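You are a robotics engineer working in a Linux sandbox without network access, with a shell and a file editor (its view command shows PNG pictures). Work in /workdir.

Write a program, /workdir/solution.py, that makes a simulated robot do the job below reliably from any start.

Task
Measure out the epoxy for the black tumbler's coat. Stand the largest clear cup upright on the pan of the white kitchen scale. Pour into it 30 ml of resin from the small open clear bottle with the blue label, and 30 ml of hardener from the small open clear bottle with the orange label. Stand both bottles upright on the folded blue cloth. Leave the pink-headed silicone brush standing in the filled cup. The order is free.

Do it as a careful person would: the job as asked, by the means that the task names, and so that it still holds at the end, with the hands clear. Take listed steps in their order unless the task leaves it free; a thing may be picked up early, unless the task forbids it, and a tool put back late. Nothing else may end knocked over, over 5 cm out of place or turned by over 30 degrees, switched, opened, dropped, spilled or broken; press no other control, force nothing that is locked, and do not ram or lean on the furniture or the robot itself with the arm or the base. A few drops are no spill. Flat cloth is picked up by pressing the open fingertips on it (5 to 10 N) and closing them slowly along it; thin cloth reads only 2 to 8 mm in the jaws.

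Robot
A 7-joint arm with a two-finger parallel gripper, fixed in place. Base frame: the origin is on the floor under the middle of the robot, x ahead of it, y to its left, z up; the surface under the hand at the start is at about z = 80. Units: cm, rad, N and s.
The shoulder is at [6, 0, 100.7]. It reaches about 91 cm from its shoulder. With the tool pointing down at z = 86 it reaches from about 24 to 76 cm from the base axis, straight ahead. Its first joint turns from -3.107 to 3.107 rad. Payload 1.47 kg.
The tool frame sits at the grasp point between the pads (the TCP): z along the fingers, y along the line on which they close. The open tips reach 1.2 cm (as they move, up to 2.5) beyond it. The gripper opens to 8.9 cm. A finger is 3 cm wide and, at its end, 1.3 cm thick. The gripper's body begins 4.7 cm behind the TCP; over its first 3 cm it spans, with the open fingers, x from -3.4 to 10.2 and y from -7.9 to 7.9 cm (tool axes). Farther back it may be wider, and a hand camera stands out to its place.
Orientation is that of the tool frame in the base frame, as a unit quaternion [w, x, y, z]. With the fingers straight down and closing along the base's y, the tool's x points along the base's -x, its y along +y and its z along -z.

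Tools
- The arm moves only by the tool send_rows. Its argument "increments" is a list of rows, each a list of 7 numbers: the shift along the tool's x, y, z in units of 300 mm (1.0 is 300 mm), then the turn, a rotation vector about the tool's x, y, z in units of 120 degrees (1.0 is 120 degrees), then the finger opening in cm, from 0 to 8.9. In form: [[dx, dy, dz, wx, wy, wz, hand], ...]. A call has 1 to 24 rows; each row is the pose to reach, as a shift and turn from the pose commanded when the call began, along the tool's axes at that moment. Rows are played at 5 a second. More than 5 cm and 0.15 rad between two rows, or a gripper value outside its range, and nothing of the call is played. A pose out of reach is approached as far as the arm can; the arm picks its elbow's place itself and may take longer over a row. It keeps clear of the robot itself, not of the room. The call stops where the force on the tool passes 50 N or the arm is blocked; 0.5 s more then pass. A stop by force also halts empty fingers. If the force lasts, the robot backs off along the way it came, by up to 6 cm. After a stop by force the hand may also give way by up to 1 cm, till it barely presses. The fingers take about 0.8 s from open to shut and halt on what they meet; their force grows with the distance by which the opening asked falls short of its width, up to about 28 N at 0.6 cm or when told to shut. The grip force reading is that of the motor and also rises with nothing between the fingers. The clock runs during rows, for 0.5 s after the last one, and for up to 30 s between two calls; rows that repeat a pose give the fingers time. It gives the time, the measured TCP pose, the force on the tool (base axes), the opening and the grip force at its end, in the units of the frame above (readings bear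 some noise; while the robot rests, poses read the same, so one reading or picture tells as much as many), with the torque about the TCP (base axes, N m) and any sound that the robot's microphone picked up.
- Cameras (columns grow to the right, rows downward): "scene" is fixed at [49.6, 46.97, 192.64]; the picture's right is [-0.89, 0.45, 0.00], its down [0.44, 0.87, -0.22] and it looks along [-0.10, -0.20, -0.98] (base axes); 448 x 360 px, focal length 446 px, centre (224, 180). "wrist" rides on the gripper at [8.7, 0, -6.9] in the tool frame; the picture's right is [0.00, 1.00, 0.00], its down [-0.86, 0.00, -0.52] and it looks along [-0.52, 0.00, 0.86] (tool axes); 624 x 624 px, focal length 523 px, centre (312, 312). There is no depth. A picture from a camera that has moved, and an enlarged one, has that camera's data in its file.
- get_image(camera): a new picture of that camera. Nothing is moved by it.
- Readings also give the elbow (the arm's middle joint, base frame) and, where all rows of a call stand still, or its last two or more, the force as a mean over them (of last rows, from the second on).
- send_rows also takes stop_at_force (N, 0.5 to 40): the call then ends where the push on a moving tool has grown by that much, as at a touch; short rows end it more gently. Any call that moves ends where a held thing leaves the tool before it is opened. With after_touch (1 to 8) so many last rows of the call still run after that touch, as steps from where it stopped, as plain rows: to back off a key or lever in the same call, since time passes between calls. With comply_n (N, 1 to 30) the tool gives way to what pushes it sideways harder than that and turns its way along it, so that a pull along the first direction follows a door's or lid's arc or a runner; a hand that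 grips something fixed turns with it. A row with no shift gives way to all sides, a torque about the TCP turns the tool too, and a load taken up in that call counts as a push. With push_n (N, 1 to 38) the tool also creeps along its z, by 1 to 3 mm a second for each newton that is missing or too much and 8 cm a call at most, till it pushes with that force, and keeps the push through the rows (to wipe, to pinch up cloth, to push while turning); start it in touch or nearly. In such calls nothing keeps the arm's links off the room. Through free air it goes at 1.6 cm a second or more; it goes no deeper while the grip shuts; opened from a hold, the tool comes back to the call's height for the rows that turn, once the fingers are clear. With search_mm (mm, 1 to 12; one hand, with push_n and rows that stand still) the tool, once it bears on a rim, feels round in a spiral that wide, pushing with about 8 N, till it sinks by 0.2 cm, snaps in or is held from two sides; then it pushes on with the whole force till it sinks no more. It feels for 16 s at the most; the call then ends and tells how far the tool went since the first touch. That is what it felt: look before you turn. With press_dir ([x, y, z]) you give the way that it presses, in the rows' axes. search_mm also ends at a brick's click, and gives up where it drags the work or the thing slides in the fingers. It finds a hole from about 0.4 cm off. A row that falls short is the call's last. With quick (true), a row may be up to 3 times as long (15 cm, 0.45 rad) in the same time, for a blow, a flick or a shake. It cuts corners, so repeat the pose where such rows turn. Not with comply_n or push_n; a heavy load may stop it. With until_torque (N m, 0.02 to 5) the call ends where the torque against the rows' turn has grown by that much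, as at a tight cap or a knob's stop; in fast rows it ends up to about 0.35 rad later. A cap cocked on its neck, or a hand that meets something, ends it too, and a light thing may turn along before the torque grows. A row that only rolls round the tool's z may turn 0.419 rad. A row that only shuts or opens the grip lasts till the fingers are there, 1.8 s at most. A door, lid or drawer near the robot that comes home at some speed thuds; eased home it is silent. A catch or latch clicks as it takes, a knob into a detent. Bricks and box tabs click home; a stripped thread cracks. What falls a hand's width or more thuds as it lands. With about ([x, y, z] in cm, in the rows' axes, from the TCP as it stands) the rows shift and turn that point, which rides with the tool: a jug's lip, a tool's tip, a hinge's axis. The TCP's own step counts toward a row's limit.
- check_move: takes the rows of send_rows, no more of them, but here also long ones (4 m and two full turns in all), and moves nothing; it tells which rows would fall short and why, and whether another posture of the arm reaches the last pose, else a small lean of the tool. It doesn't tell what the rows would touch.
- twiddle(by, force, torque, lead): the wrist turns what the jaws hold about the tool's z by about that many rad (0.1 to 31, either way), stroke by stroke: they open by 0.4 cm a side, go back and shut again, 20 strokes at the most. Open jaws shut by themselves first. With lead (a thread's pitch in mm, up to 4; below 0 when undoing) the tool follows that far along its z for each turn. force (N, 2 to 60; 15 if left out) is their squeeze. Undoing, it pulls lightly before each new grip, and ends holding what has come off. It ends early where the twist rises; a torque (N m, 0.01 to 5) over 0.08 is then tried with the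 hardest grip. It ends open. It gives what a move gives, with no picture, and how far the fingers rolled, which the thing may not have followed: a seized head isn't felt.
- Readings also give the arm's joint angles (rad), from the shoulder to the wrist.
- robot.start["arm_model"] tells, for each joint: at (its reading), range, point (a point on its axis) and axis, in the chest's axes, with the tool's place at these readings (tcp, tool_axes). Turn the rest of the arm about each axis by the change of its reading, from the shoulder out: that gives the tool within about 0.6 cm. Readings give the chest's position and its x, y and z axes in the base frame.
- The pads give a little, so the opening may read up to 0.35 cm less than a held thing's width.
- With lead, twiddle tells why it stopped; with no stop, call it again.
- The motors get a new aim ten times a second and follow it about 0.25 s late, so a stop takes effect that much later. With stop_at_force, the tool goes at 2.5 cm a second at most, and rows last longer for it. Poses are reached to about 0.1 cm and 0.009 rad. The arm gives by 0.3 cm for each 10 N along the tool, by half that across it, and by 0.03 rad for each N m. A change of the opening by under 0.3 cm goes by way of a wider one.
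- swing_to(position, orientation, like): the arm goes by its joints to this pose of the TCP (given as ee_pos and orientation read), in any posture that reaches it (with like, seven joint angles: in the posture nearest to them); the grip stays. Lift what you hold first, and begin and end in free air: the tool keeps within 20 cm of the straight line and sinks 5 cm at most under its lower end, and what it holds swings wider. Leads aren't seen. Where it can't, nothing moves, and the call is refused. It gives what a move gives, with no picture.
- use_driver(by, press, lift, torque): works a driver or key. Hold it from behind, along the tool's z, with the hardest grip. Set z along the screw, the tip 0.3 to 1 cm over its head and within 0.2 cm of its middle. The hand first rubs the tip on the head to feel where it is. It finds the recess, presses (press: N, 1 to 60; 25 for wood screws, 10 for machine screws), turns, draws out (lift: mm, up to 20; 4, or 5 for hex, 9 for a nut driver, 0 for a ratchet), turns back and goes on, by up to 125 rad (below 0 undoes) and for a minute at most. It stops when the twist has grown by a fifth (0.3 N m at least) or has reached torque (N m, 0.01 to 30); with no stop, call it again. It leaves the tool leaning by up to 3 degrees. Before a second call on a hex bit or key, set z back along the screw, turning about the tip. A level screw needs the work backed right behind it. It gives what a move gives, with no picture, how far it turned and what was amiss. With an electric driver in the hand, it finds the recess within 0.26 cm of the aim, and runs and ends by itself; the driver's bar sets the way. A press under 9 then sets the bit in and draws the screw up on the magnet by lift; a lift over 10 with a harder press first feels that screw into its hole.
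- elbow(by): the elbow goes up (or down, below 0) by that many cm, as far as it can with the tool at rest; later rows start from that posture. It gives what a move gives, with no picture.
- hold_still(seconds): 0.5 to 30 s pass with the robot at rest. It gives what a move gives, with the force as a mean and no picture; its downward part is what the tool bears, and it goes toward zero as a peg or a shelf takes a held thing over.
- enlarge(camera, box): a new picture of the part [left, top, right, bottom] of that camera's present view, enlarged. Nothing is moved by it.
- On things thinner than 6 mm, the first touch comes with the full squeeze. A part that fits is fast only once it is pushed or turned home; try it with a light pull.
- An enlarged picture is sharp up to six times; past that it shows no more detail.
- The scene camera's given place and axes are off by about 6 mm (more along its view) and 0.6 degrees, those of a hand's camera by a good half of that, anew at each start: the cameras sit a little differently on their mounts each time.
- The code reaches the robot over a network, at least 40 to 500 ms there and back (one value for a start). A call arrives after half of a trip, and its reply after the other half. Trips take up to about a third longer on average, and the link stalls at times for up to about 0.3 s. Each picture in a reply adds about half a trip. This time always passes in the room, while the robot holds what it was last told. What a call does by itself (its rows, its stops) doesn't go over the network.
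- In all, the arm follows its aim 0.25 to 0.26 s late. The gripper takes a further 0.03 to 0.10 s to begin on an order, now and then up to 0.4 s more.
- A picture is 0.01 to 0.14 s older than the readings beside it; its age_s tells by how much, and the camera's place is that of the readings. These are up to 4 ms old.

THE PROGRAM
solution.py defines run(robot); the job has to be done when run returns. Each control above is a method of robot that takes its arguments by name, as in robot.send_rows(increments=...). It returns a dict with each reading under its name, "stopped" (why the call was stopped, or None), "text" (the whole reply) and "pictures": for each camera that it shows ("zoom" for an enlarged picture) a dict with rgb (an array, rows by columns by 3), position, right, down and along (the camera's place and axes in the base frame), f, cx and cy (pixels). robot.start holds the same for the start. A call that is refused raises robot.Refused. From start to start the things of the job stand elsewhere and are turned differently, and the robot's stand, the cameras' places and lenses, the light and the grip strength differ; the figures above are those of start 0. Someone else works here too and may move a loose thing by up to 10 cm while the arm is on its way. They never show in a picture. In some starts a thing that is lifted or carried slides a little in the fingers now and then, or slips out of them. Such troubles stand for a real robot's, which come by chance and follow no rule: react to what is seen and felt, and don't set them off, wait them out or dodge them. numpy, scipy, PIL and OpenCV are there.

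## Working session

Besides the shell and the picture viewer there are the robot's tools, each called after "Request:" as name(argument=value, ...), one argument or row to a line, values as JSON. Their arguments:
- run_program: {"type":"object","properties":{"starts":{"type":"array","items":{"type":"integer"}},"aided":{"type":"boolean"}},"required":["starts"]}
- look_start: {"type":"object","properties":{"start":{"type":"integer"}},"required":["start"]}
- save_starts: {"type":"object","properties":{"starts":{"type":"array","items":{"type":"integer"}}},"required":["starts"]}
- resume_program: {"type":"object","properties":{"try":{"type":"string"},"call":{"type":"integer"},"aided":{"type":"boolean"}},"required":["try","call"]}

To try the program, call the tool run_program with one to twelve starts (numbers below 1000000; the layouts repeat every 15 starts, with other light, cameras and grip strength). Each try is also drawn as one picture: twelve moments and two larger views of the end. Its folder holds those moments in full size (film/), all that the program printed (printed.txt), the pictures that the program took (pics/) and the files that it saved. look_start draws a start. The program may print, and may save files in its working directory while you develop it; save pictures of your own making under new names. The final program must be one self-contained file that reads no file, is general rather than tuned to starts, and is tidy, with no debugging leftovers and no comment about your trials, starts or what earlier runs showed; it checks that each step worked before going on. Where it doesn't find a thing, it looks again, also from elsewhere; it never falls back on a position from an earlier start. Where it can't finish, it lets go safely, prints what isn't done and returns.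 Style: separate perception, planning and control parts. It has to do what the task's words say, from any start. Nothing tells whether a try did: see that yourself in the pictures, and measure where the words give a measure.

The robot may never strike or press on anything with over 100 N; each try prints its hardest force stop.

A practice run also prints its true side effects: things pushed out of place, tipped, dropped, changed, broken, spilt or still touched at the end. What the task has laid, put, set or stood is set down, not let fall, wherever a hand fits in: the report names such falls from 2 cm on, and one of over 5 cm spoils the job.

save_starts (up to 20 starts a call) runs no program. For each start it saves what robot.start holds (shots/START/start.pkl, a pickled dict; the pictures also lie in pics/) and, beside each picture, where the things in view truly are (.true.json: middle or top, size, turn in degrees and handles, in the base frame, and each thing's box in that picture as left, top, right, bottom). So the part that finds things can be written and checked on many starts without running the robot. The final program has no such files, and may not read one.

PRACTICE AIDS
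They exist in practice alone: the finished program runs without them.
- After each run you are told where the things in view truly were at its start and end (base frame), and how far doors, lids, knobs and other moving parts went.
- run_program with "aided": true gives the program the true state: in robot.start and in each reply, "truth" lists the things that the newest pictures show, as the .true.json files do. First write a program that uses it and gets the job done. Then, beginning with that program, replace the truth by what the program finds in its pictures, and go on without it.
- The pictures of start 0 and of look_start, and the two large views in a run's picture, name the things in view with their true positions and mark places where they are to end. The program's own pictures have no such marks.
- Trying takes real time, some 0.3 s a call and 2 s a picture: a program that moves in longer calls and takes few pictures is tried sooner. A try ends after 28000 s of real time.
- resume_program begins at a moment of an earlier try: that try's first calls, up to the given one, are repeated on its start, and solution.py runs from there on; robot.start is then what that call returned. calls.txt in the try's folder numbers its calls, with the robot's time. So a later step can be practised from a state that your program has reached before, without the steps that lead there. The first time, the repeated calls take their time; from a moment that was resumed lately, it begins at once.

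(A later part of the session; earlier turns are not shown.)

View /workdir/view/pv1.png

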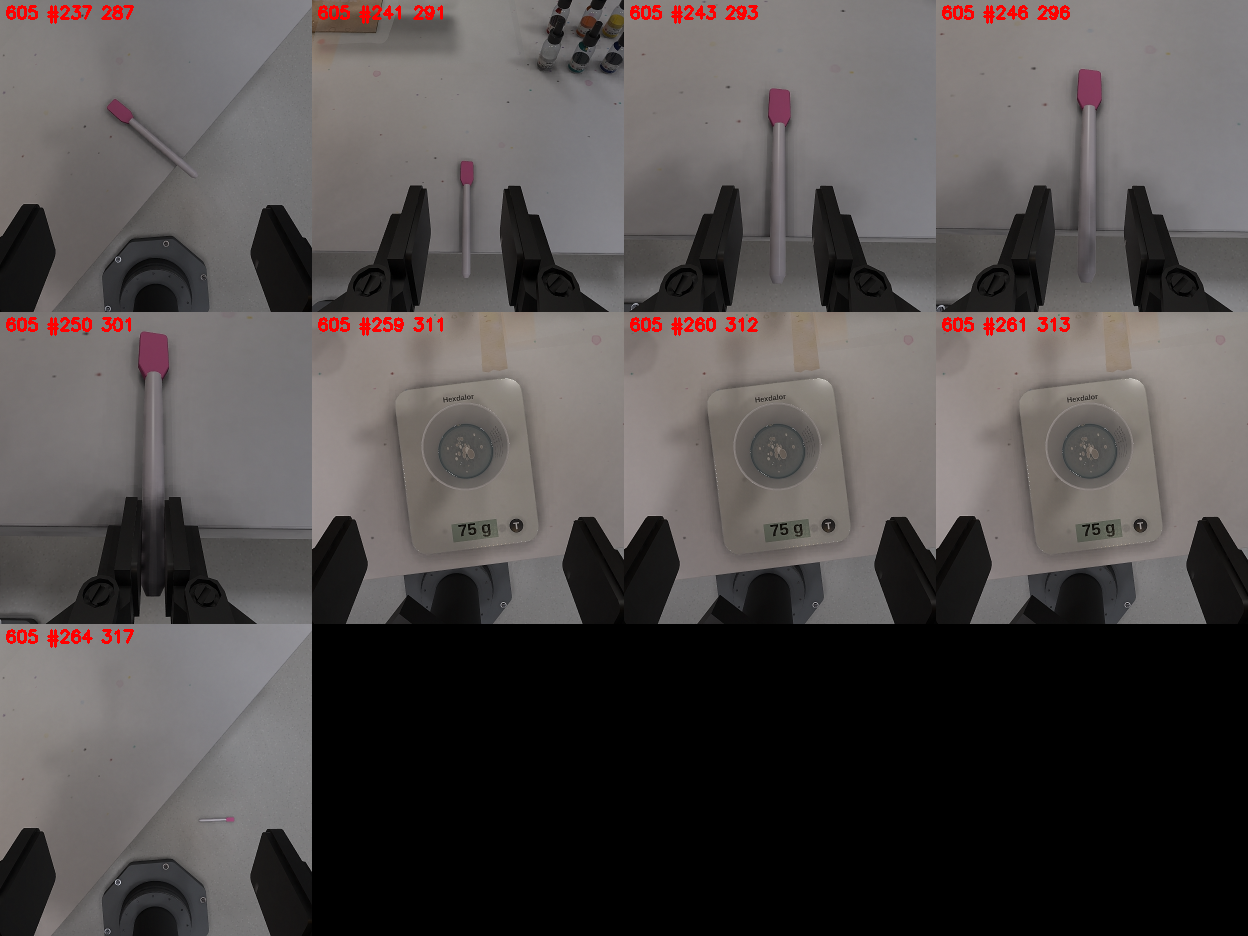

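```bash
cd /workdir && grep -l "left the tool\|not in the fingers\|turned in the fingers" runs/*/printed.txt | while read f; do echo "== $f"; grep -n "left the tool\|not in the fingers\|turned in the fingers\|Not done\|^Done" $f | cut -c1-150; done | tail -150; ls runs | sed 's/_.*//' | uniq -c | tail -30
```

```text
== runs/012_start18/printed.txt
1:Setback: the brush is not in the fingers
3:Done.
== runs/013_start40/printed.txt
1:Setback: stopped in row 7: the held thing left the tool; the commanded pose is now the measured one
4:Done.
== runs/019_start40/printed.txt
1:Setback: stopped in row 7: the held thing left the tool; the commanded pose is now the measured one
3:Done.
== runs/019_start48/printed.txt
1:Setback: stopped in row 7: the held thing left the tool; the commanded pose is now the measured one
8:Setback: the brush is not in the fingers
16:Not done: pour the hardener and stand its bottle on the cloth; stand the brush in the cup
== runs/024_start65/printed.txt
1:Setback: stopped in row 6: the held thing left the tool; the commanded pose is now the measured one
5:Not done: stand the cup on the scale; pour the resin and stand its bottle on the cloth; pour the hardener and stand its bottle on the cloth; stand t
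== runs/024_start67/printed.txt
1:Setback: stopped in row 7: the held thing left the tool; the commanded pose is now the measured one
3:Done.
== runs/024_start68/printed.txt
2:Setback: stopped in row 7: the held thing left the tool; the commanded pose is now the measured one
9:Not done: pour the hardener and stand its bottle on the cloth
== runs/034_start96/printed.txt
1:Setback: stopped in row 7: the held thing left the tool; the commanded pose is now the measured one
4:Setback: stopped in row 8: the held thing left the tool; the commanded pose is now the measured one
6:Not done: pour the resin and stand its bottle on the cloth
== runs/038_start200/printed.txt
1:Setback: stopped in row 10: the held thing left the tool; the commanded pose is now the measured one
2:Setback: stopped in row 8: the held thing left the tool; the commanded pose is now the measured one
4:Done.
== runs/038_start205/printed.txt
1:Setback: stopped in row 10: the held thing left the tool; the commanded pose is now the measured one
2:Setback: stopped in row 8: the held thing left the tool; the commanded pose is now the measured one
3:Setback: stopped in row 2: the held thing left the tool; the commanded pose is now the measured one
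5:Done.
== runs/039_start306/printed.txt
1:Setback: the brush is not in the fingers
3:Done.
== runs/039_start309/printed.txt
1:Setback: stopped in row 7: the held thing left the tool; the commanded pose is now the measured one
3:Done.
== runs/040_start313/printed.txt
1:Setback: the brush is not in the fingers
2:Setback: stopped in row 3: the held thing left the tool; the commanded pose is now the measured one
6:Not done: stand the brush in the cup
== runs/040_start418/printed.txt
1:Setback: stopped in row 3: the held thing left the tool; the commanded pose is now the measured one
3:Done.
== runs/041_start200/printed.txt
2:Setback: stopped in row 6: the held thing left the tool; the commanded pose is now the measured one
== runs/043_start12/printed.txt
4:1 Setback stopped in row 9: the held thing left the tool; the commanded pose is now the measured one
== runs/043_start205/printed.txt
3:0 Setback stopped in row 6: the held thing left the tool; the commanded pose is now the measured one
== runs/043_start3/printed.txt
5:2 Setback the brush is not in the fingers
== runs/044_start1/printed.txt
4:1 Setback stopped in row 1: the held thing left the tool; the commanded pose is now the measured one
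== runs/044_start200/printed.txt
3:0 Setback stopped in row 1: the held thing left the tool; the commanded pose is now the measured one
7:Setback: stopped in row 9: the held thing left the tool; the commanded pose is now the measured one
== runs/044_start306/printed.txt
6:3 Setback stopped in row 4: the held thing left the tool; the commanded pose is now the measured one
== runs/044_start7/printed.txt
6:3 Setback the brush is not in the fingers
== runs/045_start1/printed.txt
5:2 Setback stopped in row 2: the held thing left the tool; the commanded pose is now the measured one
== runs/045_start4/printed.txt
2:Setback: the cup is not in the fingers
19:Setback: the brush has turned in the fingers
== runs/046_start501/printed.txt
1:Setback: the brush has turned in the fingers
3:Done.
== runs/046_start505/printed.txt
2:Setback: stopped in row 10: the held thing left the tool; the commanded pose is now the measured one
6:Done.
== runs/046_start511/printed.txt
1:Setback: stopped in row 10: the held thing left the tool; the commanded pose is now the measured one
10:Not done: stand the brush in the cup
== runs/047_start511/printed.txt
14:stopped in row 10: the held thing left the tool; the commanded pose is now the measured one
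== runs/048_start4/printed.txt
16:Setback: the cup is not in the fingers
== runs/051_start1/printed.txt
8:Setback: stopped in row 20: the held thing left the tool; the commanded pose is now the measured one
== runs/051_start5/printed.txt
2:cup setup the cup is not in the fingers
== runs/053_start11/printed.txt
4:brush setup stopped in row 17: the held thing left the tool; the commanded pose is now the measured one
6:Setback: stopped in row 4: the held thing left the tool; the commanded pose is now the measured one
== runs/053_start4/printed.txt
6:Setback: the brush is not in the fingers
== runs/054_start4/printed.txt
3:Setback: the brush has turned in the fingers
4:Setback: stopped in row 6: the held thing left the tool; the commanded pose is now the measured one
5:Setback: the brush has turned in the fingers
6:Setback: the brush has turned in the fingers
7:Setback: the brush has turned in the fingers
8:Setback: the brush has turned in the fingers
9:Setback: the brush has turned in the fingers
== runs/056_start605/printed.txt
2:Setback: stopped in row 10: the held thing left the tool; the commanded pose is now the measured one
6:Not done: stand the brush in the cup
== runs/056_start610/printed.txt
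1:Setback: stopped in row 10: the held thing left the tool; the commanded pose is now the measured one
5:Done.
      1 027
      8 028
      8 029
      8 030
      2 031
      1 032
      1 033
     12 034
      1 035
      1 036
      1 037
     12 038
     12 039
     12 040
      6 041
      8 042
      6 043
      6 044
      6 045
     12 046
      1 047
      1 048
      6 049
      6 050
      6 051
      6 052
      6 053
      1 054
      1 055
     12 056
```

```bash
cd /workdir && cat dev/log.py; for i in 9 9a 9b 10 11 12 13; do echo "#### exp$i"; cat dev/exp$i.py; done; cat dev/util.py; cat dev/ed.py
```

```text
# ---- dev logging (never in the final file)
import time as _time, json as _json, traceback as _tb
np.set_printoptions(precision=2,suppress=True,linewidth=200)
_LOG=open('log.txt','w'); _TN={'cup':'large mixing cup','resin':'fast resin bottle','hardener':'fast hardener bottle','cloth':'folded cleaning cloth','scale':'kitchen scale pan','brush':'silicone brush'}
_truth={}; _n=[0]
def L(*a): print(*a,file=_LOG,flush=True)
class _Robot:
    def __init__(s,r): s._r=r; s.start=r.start; s.Refused=r.Refused
    def __getattr__(s,k):
        f=getattr(s._r,k)
        def g(**kw):
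            _n[0]+=1
            try: r=f(**kw)
            except s.Refused as e: L(f'  #{_n[0]} {k} REFUSED',e); raise
            t=r.get('truth')
            if t:
                if isinstance(t,dict): t=t.get('things',t)
                for x in t:
                    o=_truth.get(x['name']); c=lambda y: np.array(y.get('centre',y.get('top')),float)
                    if o and x['name'] in (*_TN.values(),'kitchen scale') and np.linalg.norm(c(o)-c(x))>0.6: L('    TRUE',x['name'],c(o),'->',c(x),x.get('yaw'),x.get('tilt'))
                    _truth[x['name']]=x
            if k in('send_rows','swing_to','hold_still','elbow'):
                L(f"  #{_n[0]} {k[:5]} n={len(kw.get('increments',[]))} t={r['time_s']} p={r['ee_pos']} o={r['opening']} F={r['wrist_force']} q={np.array(r['joint angles'])}",r['stopped'] or '',r.get('sound') or '',*[f'SHORT {v}' for kk,v in r.items() if kk.startswith('out of reach')],'ELB',r.get('elbow',[0,0,0])[2])
            elif k=='check_move' and r.get('would fall short'): L(f'  #{_n[0]} check',str(r.get('would fall short'))[:200])
            elif k=='get_image': L(f'  #{_n[0]} image',kw['camera'])
            return r
        return g
_hb=held_bottle
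def held_bottle(v,c,h):
    r=_hb(v,c,h); L('    ring',r and (r.point,round(np.degrees(r.pitch),1))); return r
def _wrap(cls,name,show=True):
    f=getattr(cls,name)
    def g(self,*a,**k):
        L('>',name,*[x for x in a if isinstance(x,(str,int,float))])
        r=f(self,*a,**k)
        if show and r is not None: L('<',name,r if not isinstance(r,Approach) else (r.pose.p,round(np.degrees(swerve_of(r.pose))),round(r.cost,2)))
        return r
    setattr(cls,name,g)
for _m in 'calibrate weigh choose take lift set_down make_safe cup_is_on_pan move_cup bottle_is_on_cloth take_bottle come_to_cup read_tilted stand_on_cloth brush_is_in_cup brush_hold move_brush search drift doubt fetch'.split():
    if hasattr(Job,_m): _wrap(Job,_m)
_upd=World.update
def _update(self,view,names):
    t0=_time.process_time(); seen=_upd(self,view,names); o=[]
    for n in seen:
        s=self.things[n]; x=_truth.get(_TN[n]); e=''
        if x:
            c=np.array(x.get('centre',x.get('top')),float)
            if n=='brush': c=c+7.75*level(deg(x['yaw']+90))
            e=f' err={apart(c,s.place):.2f}'
        o.append(f'{n} {s.place} s={s.score:.2f}{e}')
    L('    saw',' | '.join(o),'' if len(names)>2 else f'(of {names})',f'{_time.process_time()-t0:.1f}s'); return seen
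World.update=_update
_fm=fit_mount
def fit_mount(looks):
    m=_fm(looks); L('MOUNT',len(looks),m is not None and (m[:3],np.degrees(m[3:]))); return m
_learn=Dose.learn
def _l(self,tilt,shown):
    _learn(self,tilt,shown); L(f'POUR tilt={tilt:.1f} shown={shown} poured={self.poured} onset={self.onset:.1f} unseen={self.unseen:.1f}')
Dose.learn=_l
_run=run
def run(robot):
    try: _run(_Robot(robot))
    except Exception: L(_tb.format_exc()); print(_tb.format_exc()[-700:])
#### exp9
def _run(robot):
    print(robot.start.get('text','')[:600])
    job=Job(robot); steps=list(job.steps())
    job.arm.grip(4.0)
    job.world.cup_may_lie=True
    if not hasattr(robot._r,'x'):
        FIRST=__FIRST__
        for k,v in FIRST.items(): job.world.first[k]=Sighting(np.array(v[0],float),deg(v[1]),1.0)
    job.world.align_scene=lambda v:None
    class V(View):
        pass
    if 'scene' not in robot.start.get('pictures',{}): robot.start.setdefault('pictures',{})['scene']=job.arm.picture('scene')
    for k in __STEPS__: print(steps[k][0],job.achieve(*steps[k][1:]))
#### exp9a
def _run(robot):
    print(robot.start.get('text','')[:600])
    job=Job(robot); steps=list(job.steps())
    job.arm.grip(4.0)
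    job.world.cup_may_lie=True
    if not hasattr(robot._r,'x'):
        FIRST={'brush':([69.58,4.68,80],45)}
        for k,v in FIRST.items(): job.world.first[k]=Sighting(np.array(v[0],float),deg(v[1]),1.0)
    job.world.align_scene=lambda v:None
    class V(View):
        pass
    if 'scene' not in robot.start.get('pictures',{}): robot.start.setdefault('pictures',{})['scene']=job.arm.picture('scene')
    for k in (0,1,4): print(steps[k][0],job.achieve(*steps[k][1:]))
#### exp9b
def _run(robot):
    print(robot.start.get('text','')[:600])
    job=Job(robot); steps=list(job.steps())
    job.arm.grip(4.0)
    job.world.cup_may_lie=True
    if not hasattr(robot._r,'x'):
        FIRST={'cup':([80.3,16.7,80],0)}
        for k,v in FIRST.items(): job.world.first[k]=Sighting(np.array(v[0],float),deg(v[1]),1.0)
    job.world.align_scene=lambda v:None
    class V(View):
        pass
    if 'scene' not in robot.start.get('pictures',{}): robot.start.setdefault('pictures',{})['scene']=job.arm.picture('scene')
    for k in (0,1): print(steps[k][0],job.achieve(*steps[k][1:]))
#### exp10
def _run(robot):
    job=Job(robot); a=job.arm; w=job.world
    steps=list(job.steps())
    print(steps[0][0],job.achieve(*steps[0][1:]))
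    rng=np.random.default_rng(int(abs(robot.start['ee_pos'][0]*1000+robot.start['ee_pos'][1]*77)))
    b0=job.locate('brush'); h0=b0.heading
    def far(name,lo,hi,gap):
        for _ in range(3000):
            p=b0.place+rng.uniform(2,13)*level(h0)+rng.uniform(-8,16)*level(h0-np.pi/2)
            if lo<apart(p,SHOULDER)<hi and room(p[None],w.obstacles(but=name))>gap and (name=='brush' or apart(p,b0.place)>9): return p
        return p
    try:
        ap=job.reach_for('cup',body_grasps); cup=w.things['cup']; a.settle(ap.pose,step=1.5); w.cup_may_lie=True
        job.take('cup',ap,ON_CUP); job.lift()
        foot,R=cup_frame(cup); hand=Pose(ap.pose.p-foot,ap.pose.R); hh=hand_heading(hand)
        def lay():
            for d in range(-60,61,20):
                s=Sighting(cup.place,bearing(cup.place)+np.pi+deg(d),0,deg(84.5)); f,RR=cup_frame(s); Y=turn(UP*(s.heading-hh))
                for Y in (turn(UP*(s.heading+np.pi-hh)),):
                    s2=s._replace(heading=s.heading+np.pi); f,RR=cup_frame(s2)
                    P=Pose(f+RR@Y@hand.p,RR@Y@hand.R); yield Approach(P,-7*P.R[:,2],WIDE_OPEN,abs(abs(d)-40)/30)
        l=job.choose(lay(),'cup'); a.travel(l.pose); job.set_down(l)
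        first=w.first['cup']; spot=far('cup',71,80,8); w.first['cup']=first._replace(place=spot)
        try: job.fetch('cup',cup_fetches,ON_CUP,rng.uniform(-np.pi,np.pi))
        finally: w.first['cup']=first
        c=job.locate('cup'); print('cup laid at',c.place,'r=%.0f'%apart(c.place,SHOULDER),'mouth %.0f from radial'%((np.degrees(c.heading-bearing(c.place))+180)%360-180),'tilt %.0f'%np.degrees(c.tilt))
    except Setback as e: print('cup setup',e)
    print(steps[1][0],job.achieve(*steps[1][1:]))
    try:
        job.make_safe()
        first=w.first['brush']; h=bearing(b0.place)+np.pi+rng.uniform(-1.8,1.8); mid=far('brush',68,80,12); w.first['brush']=first._replace(place=mid+7.75*level(h))
        try: job.fetch('brush',brush_fetches,ON_HANDLE,h)
        finally: w.first['brush']=first
        c=job.locate('brush'); m=job.middle_of('brush'); print('brush laid at',m,'r=%.0f'%apart(m,SHOULDER),'head %.0f from radial'%((np.degrees(c.heading-bearing(m))+180)%360-180))
    except Setback as e: print('brush setup',e)
    print(steps[4][0],job.achieve(*steps[4][1:]))
_f=Job.fetch
def _fetch(self,name,*a):
    _f(self,name,*a); print('  fetched',name,'pitch %.0f'%np.degrees(hand_pitch(self.grasp.pose)))
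Job.fetch=_fetch
#### exp11
def _run(robot):
    job=Job(robot); a=job.arm; w=job.world
    t=robot.start['truth']; t=t.get('things',t) if isinstance(t,dict) else t
    T={x['name']:x for x in t}
    cup=Sighting(at_height(T['large mixing cup']['centre'],80),0,1); w.things['cup']=cup
    for n in LABELS:
        if _TN[n] in T: w.things[n]=Sighting(at_height(T[_TN[n]]['centre'],80),0,1)
    a.swing(view_pose(cup.place,106))
    ap=job.choose(body_grasps(cup),'cup'); wait=shifted(ap.pose,ap.back); a.travel(wait); a.settle(wait); a.settle(ap.pose,step=1.5)
    out=[]
    for o in (8.3,8.0,7.7,7.4,7.1,6.8,0):
        a.grip(o); out.append((o,a.opening,a.reply['grip_force']))
    print(out)
    for k in range(3):
        a.wait(10); print(a.opening,a.reply['grip_force'],a.reply.get('sound'))
    a.grip(8.9); a.move(wait); a.rise()
#### exp12
def put(job,name,approaches,widths,spots,headings):
    a,w=job.arm,job.world
    ap=job.reach_for(name,approaches); a.settle(shifted(ap.pose,1.2*UP),step=1.5); a.lower_to_touch(ap.pose.p[2]+0.4)
    job.take(name,ap,widths); job.lift(); th=w.things[name]; g=job.grasp; m=job.middle_of(name)
    def ways():
        for i,(spot,h) in enumerate(zip(spots,headings)):
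            yaw=turn(UP*(h-th.heading)); yield Approach(Pose(spot+yaw@(g.pose.p-m),yaw@g.pose.R),yaw@g.back,g.opening,i)
    l=job.choose(ways(),name); a.travel(l.pose); w.things[name]=th._replace(place=at_height(l.pose.p,80)); job.set_down(l)
def _run(robot):
    job=Job(robot); a=job.arm; w=job.world
    steps=list(job.steps())
    print(steps[0][0],job.achieve(*steps[0][1:]))
    rng=np.random.default_rng(int(abs(robot.start['ee_pos'][0]*1000+robot.start['ee_pos'][1]*77)))
    b0=job.locate('brush'); h0=b0.heading
    def far(name,lo,hi,gap):
        for _ in range(3000):
            p=b0.place+rng.uniform(0,13)*level(h0)+rng.uniform(-8,16)*level(h0-np.pi/2)
            if lo<apart(p,SHOULDER)<hi and room(p[None],w.obstacles(but=name))>gap and (name=='brush' or apart(p,b0.place)>9): return p
        return p
    print(steps[1][0],job.achieve(*steps[1][1:]))
    for n,st in zip(LABELS,steps[2:4]):
        job.doses[n].poured=31; job.achieve(*st[1:])
    for k in range(3):
      try:
        job.make_safe()
        spots=[far('brush',hi-3,hi,12) for hi in (77,76,75,74,73,72,71,70,69,68,67,66)]
        if k<2: put(job,'brush',lambda b:list(brush_fetches(b))[3:],ON_HANDLE,spots,[bearing(s)+np.pi+rng.uniform(-1.4,1.4) for s in spots])
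        else: put(job,'brush',lambda b:list(brush_fetches(b))[2:3],ON_HANDLE,spots,[bearing(s)+rng.choice([-1,1])*rng.uniform(1.2,1.9) for s in spots])
        c=job.locate('brush'); m=job.middle_of('brush'); print('brush laid at',m,'r=%.0f'%apart(m,SHOULDER),'head %.0f from radial'%((np.degrees(c.heading-bearing(m))+180)%360-180)); break
      except Setback as e: print('brush setup',e)
    print(steps[4][0],job.achieve(*steps[4][1:]))
_f=Job.fetch
def _fetch(self,name,*a):
    _f(self,name,*a); print('  fetched',name,'pitch %.0f'%np.degrees(hand_pitch(self.grasp.pose)),'swerve %.0f'%np.degrees(swerve_of(self.grasp.pose)))
Job.fetch=_fetch
#### exp13
def _run(robot):
    job=Job(robot); a=job.arm; w=job.world
    a.grip(WIDE_OPEN)
    job.search(THINGS); job.calibrate()
    steps=list(job.steps())
    print(steps[1][0],job.achieve(*steps[1][1:]))
    print(steps[4][0],job.achieve(*steps[4][1:]))
import json, cv2, numpy as np, pickle, glob, os
def load(path):
    path=path.replace('.png','').replace('.json','')
    d=json.load(open(path+'.json'))
    for k in('position','right','down','along'): d[k]=np.array(d[k],float)
    d['rgb']=cv2.imread(path+'.png')[:,:,::-1].copy()
    return d
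def save(name,rgb): cv2.imwrite('/workdir/view/'+name,np.ascontiguousarray(rgb[:,:,::-1]) if rgb.ndim==3 else rgb)
def tile(ims,n,size=None):
    if size: ims=[cv2.resize(i,size,interpolation=cv2.INTER_AREA) for i in ims]
    ims=list(ims)+[np.zeros_like(ims[0])]*(-len(ims)%n)
    return np.vstack([np.hstack(ims[i:i+n]) for i in range(0,len(ims),n)])
def proj(pic,P):
    d=np.asarray(P,float)-pic['position']; z=d@pic['along']
    return np.stack([pic['cx']+pic['f']*(d@pic['right'])/z,pic['cy']+pic['f']*(d@pic['down'])/z],-1)
def back(pic,u,v,z):
    d=pic['along']+pic['right']*(u-pic['cx'])/pic['f']+pic['down']*(v-pic['cy'])/pic['f']
    return pic['position']+d*(z-pic['position'][2])/d[2]
def rect(pic,o,ex,ey,w,h,res,interp=cv2.INTER_LINEAR):
    """plane patch centred at o, ex to the right, ey downwards"""
    W,H=int(round(w*res)),int(round(h*res))
    X,Y=np.meshgrid((np.arange(W)-(W-1)/2)/res,(np.arange(H)-(H-1)/2)/res)
    uv=proj(pic,np.asarray(o)+X[...,None]*np.asarray(ex)+Y[...,None]*np.asarray(ey)).astype(np.float32)-0.5
    return cv2.remap(pic['rgb'],uv[...,0],uv[...,1],interp)
def sub(p,old,new,cnt=1):
    s=open(p).read(); assert s.count(old)>=1,(p,old); open(p,'w').write(s.replace(old,new,cnt))
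def between(p,a,b,new):
    s=open(p).read(); i=s.index(a); j=s.index(b,i) if b else len(s); open(p,'w').write(s[:i]+new+s[j:])
H,P,R,PL,C,J=[f'/workdir/dev/src/{n}.py' for n in '0_head 1_perception 2_reading 3_planning 4_control 5_job'.split()]
```

```bash
cd /workdir && for r in 038_start200 038_start205 039_start309 040_start313 040_start418 041_start200 043_start12 043_start205 044_start200 046_start505 046_start511 053_start11 056_start610; do echo "== $r: $(ls runs/$r | tr '\n' ' ') pics=$(ls runs/$r/pics 2>/dev/null | wc -l)"; cat runs/$r/printed.txt | cut -c1-140; done
```

```text
== 038_start200: calls.txt film film.png log.txt pics printed.txt solution.py  pics=188
Setback: stopped in row 10: the held thing left the tool; the commanded pose is now the measured one
Setback: stopped in row 8: the held thing left the tool; the commanded pose is now the measured one
Poured: 31 g of resin, 30 g of hardener
Done.
== 038_start205: calls.txt film film.png log.txt pics printed.txt solution.py  pics=210
Setback: stopped in row 10: the held thing left the tool; the commanded pose is now the measured one
Setback: stopped in row 8: the held thing left the tool; the commanded pose is now the measured one
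Setback: stopped in row 2: the held thing left the tool; the commanded pose is now the measured one
Poured: 32 g of resin, 30 g of hardener
Done.
== 039_start309: calls.txt film film.png pics printed.txt solution.py  pics=170
Setback: stopped in row 7: the held thing left the tool; the commanded pose is now the measured one
Poured: 32 g of resin, 30 g of hardener
Done.
== 040_start313: calls.txt film film.png pics printed.txt solution.py  pics=276
Setback: the brush is not in the fingers
Setback: stopped in row 3: the held thing left the tool; the commanded pose is now the measured one
Setback: the brush is not to be seen
Setback: the brush is not to be seen
Poured: 31 g of resin, 30 g of hardener
Not done: stand the brush in the cup
== 040_start418: calls.txt film film.png pics printed.txt solution.py  pics=178
Setback: stopped in row 3: the held thing left the tool; the commanded pose is now the measured one
Poured: 31 g of resin, 30 g of hardener
Done.
== 041_start200: calls.txt film film.png log.txt pics printed.txt solution.py  pics=78
find the things True
Setback: stopped in row 6: the held thing left the tool; the commanded pose is now the measured one
Setback: the cup is not where it was
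stand the cup on the scale True
stand the brush in the cup True
== 043_start12: calls.txt film film.png log.txt pics printed.txt solution.py  pics=100
find the things True
stand the cup on the scale True
0 took with pitch 35 depth 0.74 laid at [65.62  5.98 80.  ] turned -7
1 Setback stopped in row 9: the held thing left the tool; the commanded pose is now the measured one
2 took with pitch 35 depth -0.01 laid at [66.29 16.67 80.  ] turned 30
3 took with pitch 35 depth -0.02 laid at [70.38  2.59 80.  ] turned -115
stand the brush in the cup True pitch 35
== 043_start205: calls.txt film film.png log.txt pics printed.txt solution.py  pics=102
find the things True
stand the cup on the scale True
0 Setback stopped in row 6: the held thing left the tool; the commanded pose is now the measured one
1 took with pitch 35 depth -0.01 laid at [72.7  9.  80. ] turned -16
2 took with pitch 35 depth -0.03 laid at [66.49 26.35 80.  ] turned 34
3 took with pitch 35 depth -0.03 laid at [70.86  7.64 80.  ] turned -103
stand the brush in the cup True pitch 55
== 044_start200: calls.txt film film.png log.txt pics printed.txt solution.py  pics=118
find the things True
stand the cup on the scale True
0 Setback stopped in row 1: the held thing left the tool; the commanded pose is now the measured one
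1 took with pitch 35 depth -0.00 laid at [73.93 10.97 80.  ] turned -7
2 took with pitch 35 depth -0.02 laid at [76.67  2.19 80.  ] turned -89
3 took with pitch 72 depth -0.01 laid at [67.28  9.84 80.  ] turned 6
Setback: stopped in row 9: the held thing left the tool; the commanded pose is now the measured one
stand the brush in the cup True pitch 35
== 046_start505: calls.txt film film.png pics printed.txt solution.py  pics=218
Setback: the cup is not where it was
Setback: stopped in row 10: the held thing left the tool; the commanded pose is now the measured one
Setback: the brush does not jut out over an edge
Setback: the cup is not where it was
Poured: 31 g of resin, 31 g of hardener
Done.
== 046_start511: calls.txt film film.png pics printed.txt solution.py  pics=222
Setback: stopped in row 10: the held thing left the tool; the commanded pose is now the measured one
Setback: the arm finds no way with the brush
Setback: the arm finds no way with the brush
Setback: the arm finds no way with the brush
Setback: the arm finds no way with the brush
Setback: the arm finds no way with the brush
Setback: the arm finds no way with the brush
Setback: the arm finds no way with the brush
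Poured: 31 g of resin, 30 g of hardener
Not done: stand the brush in the cup
== 053_start11: calls.txt film film.png log.txt pics printed.txt solution.py  pics=218
find the things True
stand the cup on the scale True
brush setup the arm finds no way with the brush
brush setup stopped in row 17: the held thing left the tool; the commanded pose is now the measured one
brush setup the arm fell short of its aim
Setback: stopped in row 4: the held thing left the tool; the commanded pose is now the measured one
Setback: the brush is not to be seen
Setback: the brush is not to be seen
stand the brush in the cup False
== 056_start610: calls.txt film film.png pics printed.txt solution.py  pics=208
Setback: stopped in row 10: the held thing left the tool; the commanded pose is now the measured one
Setback: the brush does not jut out over an edge
Setback: the cup is not where it was
Poured: 32 g of resin, 30 g of hardener
Done.
```

```bash
cd /workdir && cat dev/src/1_perception.py
```

```text
# ======================================================================================
# Perception
# ======================================================================================

Sighting = namedtuple('Sighting', 'place heading score tilt', defaults=[0.0])
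# How a thing sits in the hand: a point of it in the tool frame, and the hand's pitch that has it as it stood.
Hold = namedtuple('Hold', 'point pitch')


def remounted(eye, axes, mount):
    """A camera's place and axes after a shift and a turn on its mount, both in its own axes."""
    return eye + mount[:3] @ axes, turn(mount[3:]).T @ axes


class View:
    """A picture with its camera. Its layers are log ratios, which hardly depend on the light."""

    def __init__(self, picture, mount=np.zeros(6)):
        axes = np.array([picture[k] for k in ('right', 'down', 'along')], float)
        self.eye, self.axes = remounted(np.array(picture['position'], float), axes, mount)
        self.focal = float(picture['f'])
        self.centre = np.array([picture['cx'], picture['cy']], float) - 0.5
        log = np.log(np.asarray(picture['rgb'], np.float32) + 8)
        light = log.mean(2)
        red, green, blue = np.moveaxis(log - np.median(log[light >= np.percentile(light, 60)], 0), 2, 0)
        self.grey = (red + green + blue) / 3
        self.colours = {'blue': blue - red,
                        'orange': 1.6 * np.minimum(red - green, green - blue + 0.1),
                        'pink': np.minimum(red - green, 2.5 * (blue - green)),
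                        'green': green - (red + blue) / 2}
        self.lit = cv2.erode((self.grey > -0.75).astype(np.float32), np.ones((7, 7)))

    def project(self, points):
        local = (np.asarray(points, float) - self.eye) @ self.axes.T
        return self.centre + self.focal * local[..., :2] / np.maximum(local[..., 2:], 1e-3)

    def on_plane(self, pixel, z):
        ray = np.append((np.asarray(pixel, float) - self.centre) / self.focal, 1) @ self.axes
        return self.eye + ray * (z - self.eye[2]) / min(ray[2], -1e-3)

    def sample(self, layer, points, outside=np.nan):
        """The layer's values where a two-dimensional array of points is seen."""
        pixels = np.clip(self.project(points), -9, 9999).astype(np.float32)
        return cv2.remap(layer, pixels[..., 0], pixels[..., 1], cv2.INTER_LINEAR, borderValue=float(outside))

    def aim(self, z):
        """The point of the plane z that the picture's middle shows."""
        return self.on_plane(self.centre, z)


def flat_grid(centre, half, resolution, heading=np.pi / 2):
    """Points of a level patch as seen from above, with the heading pointing to its top."""
    xs, ys = (np.arange(-round(h * resolution), round(h * resolution) + 1) / resolution
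              for h in np.broadcast_to(half, 2))
    return centre + xs[None, :, None] * level(heading - np.pi / 2) - ys[:, None, None] * level(heading)


def polar_grid(centre, radii, count=48):
    angles = np.arange(count) * 2 * np.pi / count
    return centre + np.stack([np.cos(angles), np.sin(angles), 0 * angles], 1)[:, None] * radii[None, :, None]


def ring_kernel(inner, outer, resolution, reach):
    x, y = flat_grid(np.zeros(3), reach, resolution)[..., :2].transpose(2, 0, 1)
    radius = np.hypot(x, y)
    kernel = np.clip(np.minimum(radius - inner if inner else 9, outer - radius) * resolution + 0.5, 0, 1)
    return (kernel / kernel.sum()).astype(np.float32), np.arctan2(y, x)


def peaks(score, least, spacing, count=6):
    """The (row, column) of the highest local maxima."""
    size = 2 * int(spacing) + 1
    rows, columns = np.nonzero((score >= cv2.dilate(score, np.ones((size, size)))) & (score > least))
    order = np.argsort(-score[rows, columns])[:count]
    return list(zip(rows[order], columns[order]))


def fit_circle(points, guess):
    """Centre, radius and the distances of the points from the circle; strays have little say."""
    def misses(x):
        return np.hypot(*(points[:, :2] - x[:2]).T) - x[2]
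    fit = least_squares(misses, [guess[0], guess[1], np.median(misses([guess[0], guess[1], 0]))],
                        loss='cauchy', f_scale=0.04)
    return at_height(fit.x, guess[2]), fit.x[2], np.abs(fit.fun)


def blobs(mask, grid, resolution):
    """The points of each connected patch of a mask, with its area."""
    count, labels, stats, _ = cv2.connectedComponentsWithStats(mask.astype(np.uint8))
    return [(grid[labels == k], stats[k, cv2.CC_STAT_AREA] / resolution ** 2)
            for k in range(1, count) if stats[k, cv2.CC_STAT_AREA] > 1.2 * resolution ** 2]


def bounding_box(points):
    """Middle, length, width and heading of the length of the smallest rectangle round level points."""
    middle, (a, b), angle = cv2.minAreaRect(points[:, :2].astype(np.float32))
    return at_height(middle, points[0, 2]), max(a, b), min(a, b), deg(angle) + (np.pi / 2 if b > a else 0)


def find_bottles(view, colour, floor, around, half):
    """Upright bottles, found by the neck ring that has their label's colour."""
    resolution, layer = 8, view.colours[colour]
    grid = flat_grid(at_height(around, floor + RING_HEIGHT), half, resolution)
    patch = np.clip(view.sample(layer, grid, 0), 0, 0.9)
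    band, inside, outside = (cv2.filter2D(patch, -1, ring_kernel(a, b, resolution, 2.2)[0])
                             for a, b in ((RING_INNER, RING_OUTER), (0, 0.9), (1.7, 2.1)))
    found = []
    for peak in peaks(band - (inside + outside) / 2, 0.1, resolution):
        centre, radii = grid[peak], np.arange(0.75, 1.9, 0.025)
        for _ in range(2):
            rays = polar_grid(centre, radii)
            profile = np.nan_to_num(view.sample(layer, rays))
            rise = profile - np.maximum(profile[:, :4].mean(1), profile[:, -4:].mean(1))[:, None]
            seen = (rise.max(1) > 0.15) & (profile.max(1) > 0.35)
            if seen.mean() < 0.45:
                break
            weight = np.maximum(rise - 0.4 * rise.max(1, keepdims=True), 0)[seen][..., None]
            centre, radius, misses = fit_circle((rays[seen] * weight).sum(1) / weight.sum(1), centre)
        else:
            share = np.sum(misses < 0.08) / len(seen)
            if share > 0.42 and abs(radius - (RING_INNER + RING_OUTER) / 2) < 0.13:
                found.append(Sighting(at_height(centre, floor), 0.0, share))
    return found


def circle_score(view, grid, radius, resolution):
    """For each grid point, the share of a circle round it along which the picture has an edge."""
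    patch = cv2.GaussianBlur(view.sample(view.grey, grid, 0), (0, 0), 0.8)
    valid = cv2.erode(view.sample(view.lit, grid, 0), np.ones((5, 5)))
    gx, gy = (cv2.Sobel(patch, -1, *order) / 8 for order in ((1, 0), (0, 1)))
    weight = valid / (gx * gx + gy * gy + 0.005 ** 2)
    kernel, angle = ring_kernel(radius - 0.17, radius + 0.17, resolution, radius + 0.4)
    return (cv2.filter2D((gx * gx - gy * gy) * weight, -1, kernel * np.cos(2 * angle).astype(np.float32))
            - cv2.filter2D(2 * gx * gy * weight, -1, kernel * np.sin(2 * angle).astype(np.float32)))


def circle_edges(view, centre, radius, reach):
    """Points across a circle, ray by ray, and how sharply the picture bends at each."""
    rays = polar_grid(centre, radius + np.arange(-reach - 0.12, reach + 0.13, 0.02), 288)
    profile, lit = (cv2.blur(view.sample(layer, rays, 0), (3, 8))[::8] for layer in (view.grey, view.lit))
    bend = np.abs(profile[:, 6:-6] - (profile[:, :-12] + profile[:, 12:]) / 2)
    bend *= np.minimum(lit[:, :-12], lit[:, 12:]) > 0.99
    return rays[::8, 6:-6], bend


def circle_share(view, centre, radius):
    """The share of a circle along which its edge stands out from what is near it."""
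    _, edge = circle_edges(view, centre, radius, 0.9)
    middle = edge.shape[1] // 2
    on = edge[:, middle - 5:middle + 6].max(1)
    off = np.percentile(np.delete(edge, np.s_[middle - 14:middle + 15], 1), 80, axis=1)
    return float(np.mean(on > np.maximum(2.2 * off, 0.006)))


def find_cups(view, shape, floor, around, half, empty=True):
    """Upright clear cups of one size, found by the circles of the rim and, if empty, the floor."""
    resolution = 8
    grid = flat_grid(at_height(around, floor + shape.height), half, resolution)
    rim = circle_score(view, grid, shape.rim, resolution)
    base = circle_score(view, grid - UP * (shape.height - CUP_FLOOR), shape.floor, resolution)
    score = 0.7 * rim + 0.3 * cv2.dilate(base, np.ones((3, 3)))
    found = []
    for peak in peaks(np.where(rim > 0.15, score, 0).astype(np.float32), 0.17, 2 * resolution):
        rays, edge = circle_edges(view, grid[peak], shape.rim, 0.25)
        points = rays[np.arange(len(rays)), edge.argmax(1)][edge.max(1) > 0.006]
        if len(points) < len(rays) / 2:
            continue
        centre, radius, _ = fit_circle(points, grid[peak])
        top = circle_share(view, centre, radius)
        bottom = circle_share(view, at_height(centre, floor + CUP_FLOOR), shape.floor) if empty else top - 0.25
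        if abs(radius - shape.rim) < 0.22 and top > 0.5 and bottom > 0.35:
            found.append(Sighting(at_height(centre, floor), 0.0, (2 * top + bottom) / 3))
    return found


def cup_frame(cup):
    """The middle of the large cup's foot, and the turn that took it from upright to how it is."""
    R, half = turn(level(cup.heading + np.pi / 2) * cup.tilt), LARGE_CUP.height / 2
    middle = max((LARGE_CUP.floor + 0.15) * np.sin(cup.tilt) + half * np.cos(cup.tilt),
                 (LARGE_CUP.rim + 0.07) * np.sin(cup.tilt) - half * np.cos(cup.tilt))
    return Pose(cup.place + middle * UP - half * R[:, 2], R)


def edge_directions(view, blur):
    """Two layers that hold the direction of the picture's edges as a doubled angle, whatever their strength."""
    gx, gy = (cv2.Sobel(cv2.GaussianBlur(view.grey, (0, 0), 1.2), -1, *order) / 8 for order in ((1, 0), (0, 1)))
    weight = view.lit / (gx * gx + gy * gy + 0.006 ** 2)
    return [cv2.GaussianBlur(layer * weight, (0, 0), blur) for layer in (gy * gy - gx * gx, -2 * gx * gy)]


def lying_score(view, edges, places, heading, tilt):
    """For each place, how well the edges run along the rim, foot and both sides of a cup lying there."""
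    foot, R = cup_frame(Sighting(places[:, None], heading, 0.0, tilt))
    side = np.cross(R[:, 2], foot - view.eye)
    side /= np.linalg.norm(side, axis=2, keepdims=True)
    top = np.cross(side, R[:, 2])

    def wall(share, angle):
        radius = LARGE_CUP.floor + 0.05 + share * (LARGE_CUP.rim - LARGE_CUP.floor)
        return foot + share * LARGE_CUP.height * R[:, 2] + radius * (np.cos(angle) * side + np.sin(angle) * top)

    def match(points):
        stroke = np.diff(view.project(points), axis=1)
        double = 2 * np.arctan2(stroke[..., 1], stroke[..., 0])
        first, second = (view.sample(layer, (points[:, 1:] + points[:, :-1]) / 2, 0) for layer in edges)
        return np.mean(first * np.cos(double) + second * np.sin(double), axis=1)

    around, along = np.linspace(0, 2 * np.pi, 19)[:, None], np.linspace(0, 1, 7)[:, None]
    parts = [match(wall(*part)) for part in ((1, around), (along, 0), (along, np.pi), (0, around))]
    return (np.mean(parts, 0) + np.min(parts[:3], 0)) / 2


def find_lying_cups(view, around, half):
    """The large cup on its side, flat or propped up: the place under its middle, its mouth's heading and its tilt."""
    dots_per_cm = view.focal / np.linalg.norm(around - view.eye)
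    grid, turns = flat_grid(around, half, 1.5), list(product(deg(np.arange(0, 360, 12)), deg([72, 85])))
    rough, fair, fine = (edge_directions(view, max(blur * dots_per_cm, 1)) for blur in (0.3, 0.15, 0.04))
    scores = np.array([lying_score(view, rough, grid.reshape(-1, 3), *each) for each in turns], np.float32)
    scores = scores.reshape(-1, *grid.shape[:2])
    found = []
    for peak in peaks(scores.max(0), 0.08, 2, 5):
        heading, tilt = turns[scores.argmax(0)[peak]]
        cup = Sighting(grid[peak], heading, 0.0, tilt)
        for edges, step, pace in ((fair, 0.3, deg(3)), (fair, 0.2, deg(2)), (fine, 0.06, deg(1))):
            places = flat_grid(cup.place, 4 * step, 1 / step).reshape(-1, 3)
            for heading, tilt in product(cup.heading + pace * np.arange(-3, 4), cup.tilt + pace * np.arange(-4, 5, 2)):
                fits = lying_score(view, edges, places, heading, tilt)
                if fits.max() > cup.score:
                    cup = Sighting(places[fits.argmax()], heading, fits.max(), tilt)
        found.append(cup)
    return [cup for cup in found if cup.score > 0.5]


def within(points, middle, heading, size):
    """Which of the points lie in a level rectangle of this width and length."""
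    offsets = (points - middle) @ np.column_stack([level(heading - np.pi / 2), level(heading)])
    return np.all(np.abs(offsets) < np.asarray(size) / 2, axis=-1)


def cloth_pieces(view, around, half):
    """The points and areas of what is in sight of the blue cloth, which things before it may cut up; largest first."""
    resolution = 4
    grid = flat_grid(at_height(around, CLOTH_Z), half, resolution)
    mask = (view.sample(view.colours['blue'], grid, 0) > 0.6).astype(np.uint8)
    pieces = blobs(cv2.morphologyEx(mask, cv2.MORPH_OPEN, np.ones((5, 5))), grid, resolution)
    pieces.sort(key=lambda piece: -piece[1])
    return pieces if pieces and pieces[0][1] > 45 else []


def find_cloths(view, around, half):
    """The folded cloth; the score is the share of it that the parts in sight span."""
    pieces = cloth_pieces(view, around, half)
    near = [points for points, area in pieces if area > 8 and apart(points.mean(0), pieces[0][0].mean(0)) < 13]
    for points in (np.vstack(near), near[0]) if near else ():
        middle, length, _, heading = bounding_box(points)
        if length < CLOTH_SIDE + 3:
            span = cv2.contourArea(cv2.convexHull(points[:, :2].astype(np.float32)))
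            return [Sighting(middle, heading, span / CLOTH_SIDE ** 2)]
    return []


def shows_cloth_moved(view, cloth):
    """Whether a good piece of the cloth is seen outside its known outline."""
    return any(area * np.mean(~within(points, cloth.place, cloth.heading, CLOTH_SIDE + 3)) > 15
               for points, area in cloth_pieces(view, cloth.place, 22)[:1])


def find_brushes(view, floor, around, half):
    """The lying brush, its head flat or on edge: the place of its tip, and the heading from the handle to the tip."""
    resolution = 10
    grid = flat_grid(at_height(around, floor + BRUSH_AXIS + 0.2), half, resolution)
    found = []
    for points, area in blobs(view.sample(view.colours['pink'], grid, 0) > 0.3, grid, resolution):
        middle, length, width, axis = bounding_box(points)
        if abs(length - HEAD_LENGTH) > 0.8 or width > HEAD_WIDTH + 0.6 or area < 0.7 * length * width:
            continue
        ridges = []
        for heading in np.add.outer([axis, axis + np.pi], deg(np.arange(-9, 9.1, 0.5))).ravel():
            strip = flat_grid(at_height(middle, floor + BRUSH_AXIS) - 7.5 * level(heading), (1, 5), 10, heading)
            across = np.nan_to_num(view.sample(view.grey, strip))
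            ridge = across[:, 8:13].mean(1) - (across[:, 3:6].min(1) + across[:, 15:18].min(1)) / 2
            ridges.append((float(np.clip(ridge, -0.3, 0.3).mean()), heading))
        score, heading = max(ridges)
        if score > 0.06:
            found.append(Sighting(at_height(middle + level(heading) * HEAD_LENGTH / 2, floor), heading, score))
    return found


def display_greenness(view, button, heading):
    """How much greener the display would be than its frame, if the scale had this heading."""
    display = at_height(button, PAN_Z) - BUTTON_OFFSET * level(heading - np.pi / 2)
    half = np.array(DISPLAY_SIZE) / 2
    inner, outer = (view.sample(view.colours['green'], flat_grid(display, size, 8, heading), 0).mean()
                    for size in (half, half + 0.5))
    return (inner - outer) / (1 - np.prod(half) / np.prod(half + 0.5))


def find_scales(view, around, half):
    """The scale: the middle of its pan, and the heading from the display to the pan."""
    resolution = 6
    grid = flat_grid(at_height(around, BUTTON_Z), half, resolution)
    patch = np.clip(view.sample(view.grey, grid, -1), -1, 0.3)
    disc, halo = (cv2.filter2D(patch, -1, ring_kernel(a, b, resolution, 1.7)[0]) for a, b in ((0, 0.85), (1.1, 1.5)))
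    found = []
    for peak in peaks(halo - disc, 0.3, resolution, 10):
        rays = polar_grid(grid[peak], np.arange(0.6, 1.3, 0.02))
        slope = np.diff(cv2.blur(np.nan_to_num(view.sample(view.grey, rays)), (5, 1)), axis=1)
        button, radius, misses = fit_circle(rays[np.arange(len(rays)), slope.argmax(1)], grid[peak])
        if abs(radius - BUTTON_RADIUS) > 0.15 or np.mean(misses < 0.1) < 0.7:
            continue
        greenness = partial(display_greenness, view, button)
        heading = max(deg(np.arange(0, 360, 5)), key=greenness)
        heading = max(heading + deg(np.arange(-4, 4.1, 0.5)), key=greenness)
        pan = button - BUTTON_OFFSET * level(heading - np.pi / 2) + PAN_OFFSET * level(heading)
        scale = Sighting(at_height(pan, PAN_Z), heading, 0.0)
        likeness = display_text(view, scale)[1] if 0.02 < greenness(heading) < 0.15 else 0.0
        if likeness > 0.55:
            found.append(scale._replace(score=likeness))
    return found


def button_of(scale):
    return at_height(display_of(scale) + BUTTON_OFFSET * level(scale.heading - np.pi / 2), BUTTON_Z)


def display_of(scale):
    return scale.place - PAN_OFFSET * level(scale.heading)


def fit_mount(looks):
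    """The camera's error on its mount, from (view, scale) pairs that should all show the scale in one place."""
    def misses(x):
        rows = [x[:3] / 0.25, x[3:6] / deg(0.35)]
        for view, scale in looks:
            eye, axes = remounted(view.eye, view.axes, x[:6])
            marks = np.array([button_of(scale), display_of(scale)])
            rays = (marks - view.eye) @ view.axes.T @ axes
            button, display = eye + rays * (marks[:, 2:] - eye[2]) / rays[:, 2:]
            rows += [(button[:2] - x[6:8]) / 0.025, [np.cross(level(x[8]), button - display)[2] / 0.04]]
        return np.concatenate(rows)
    scale = looks[0][1]
    fit = least_squares(misses, [0, 0, 0, 0, 0, 0, *button_of(scale)[:2], scale.heading - np.pi / 2])
    return fit.x[:6] if np.abs(fit.fun[6:]).max() < 5 else None
```

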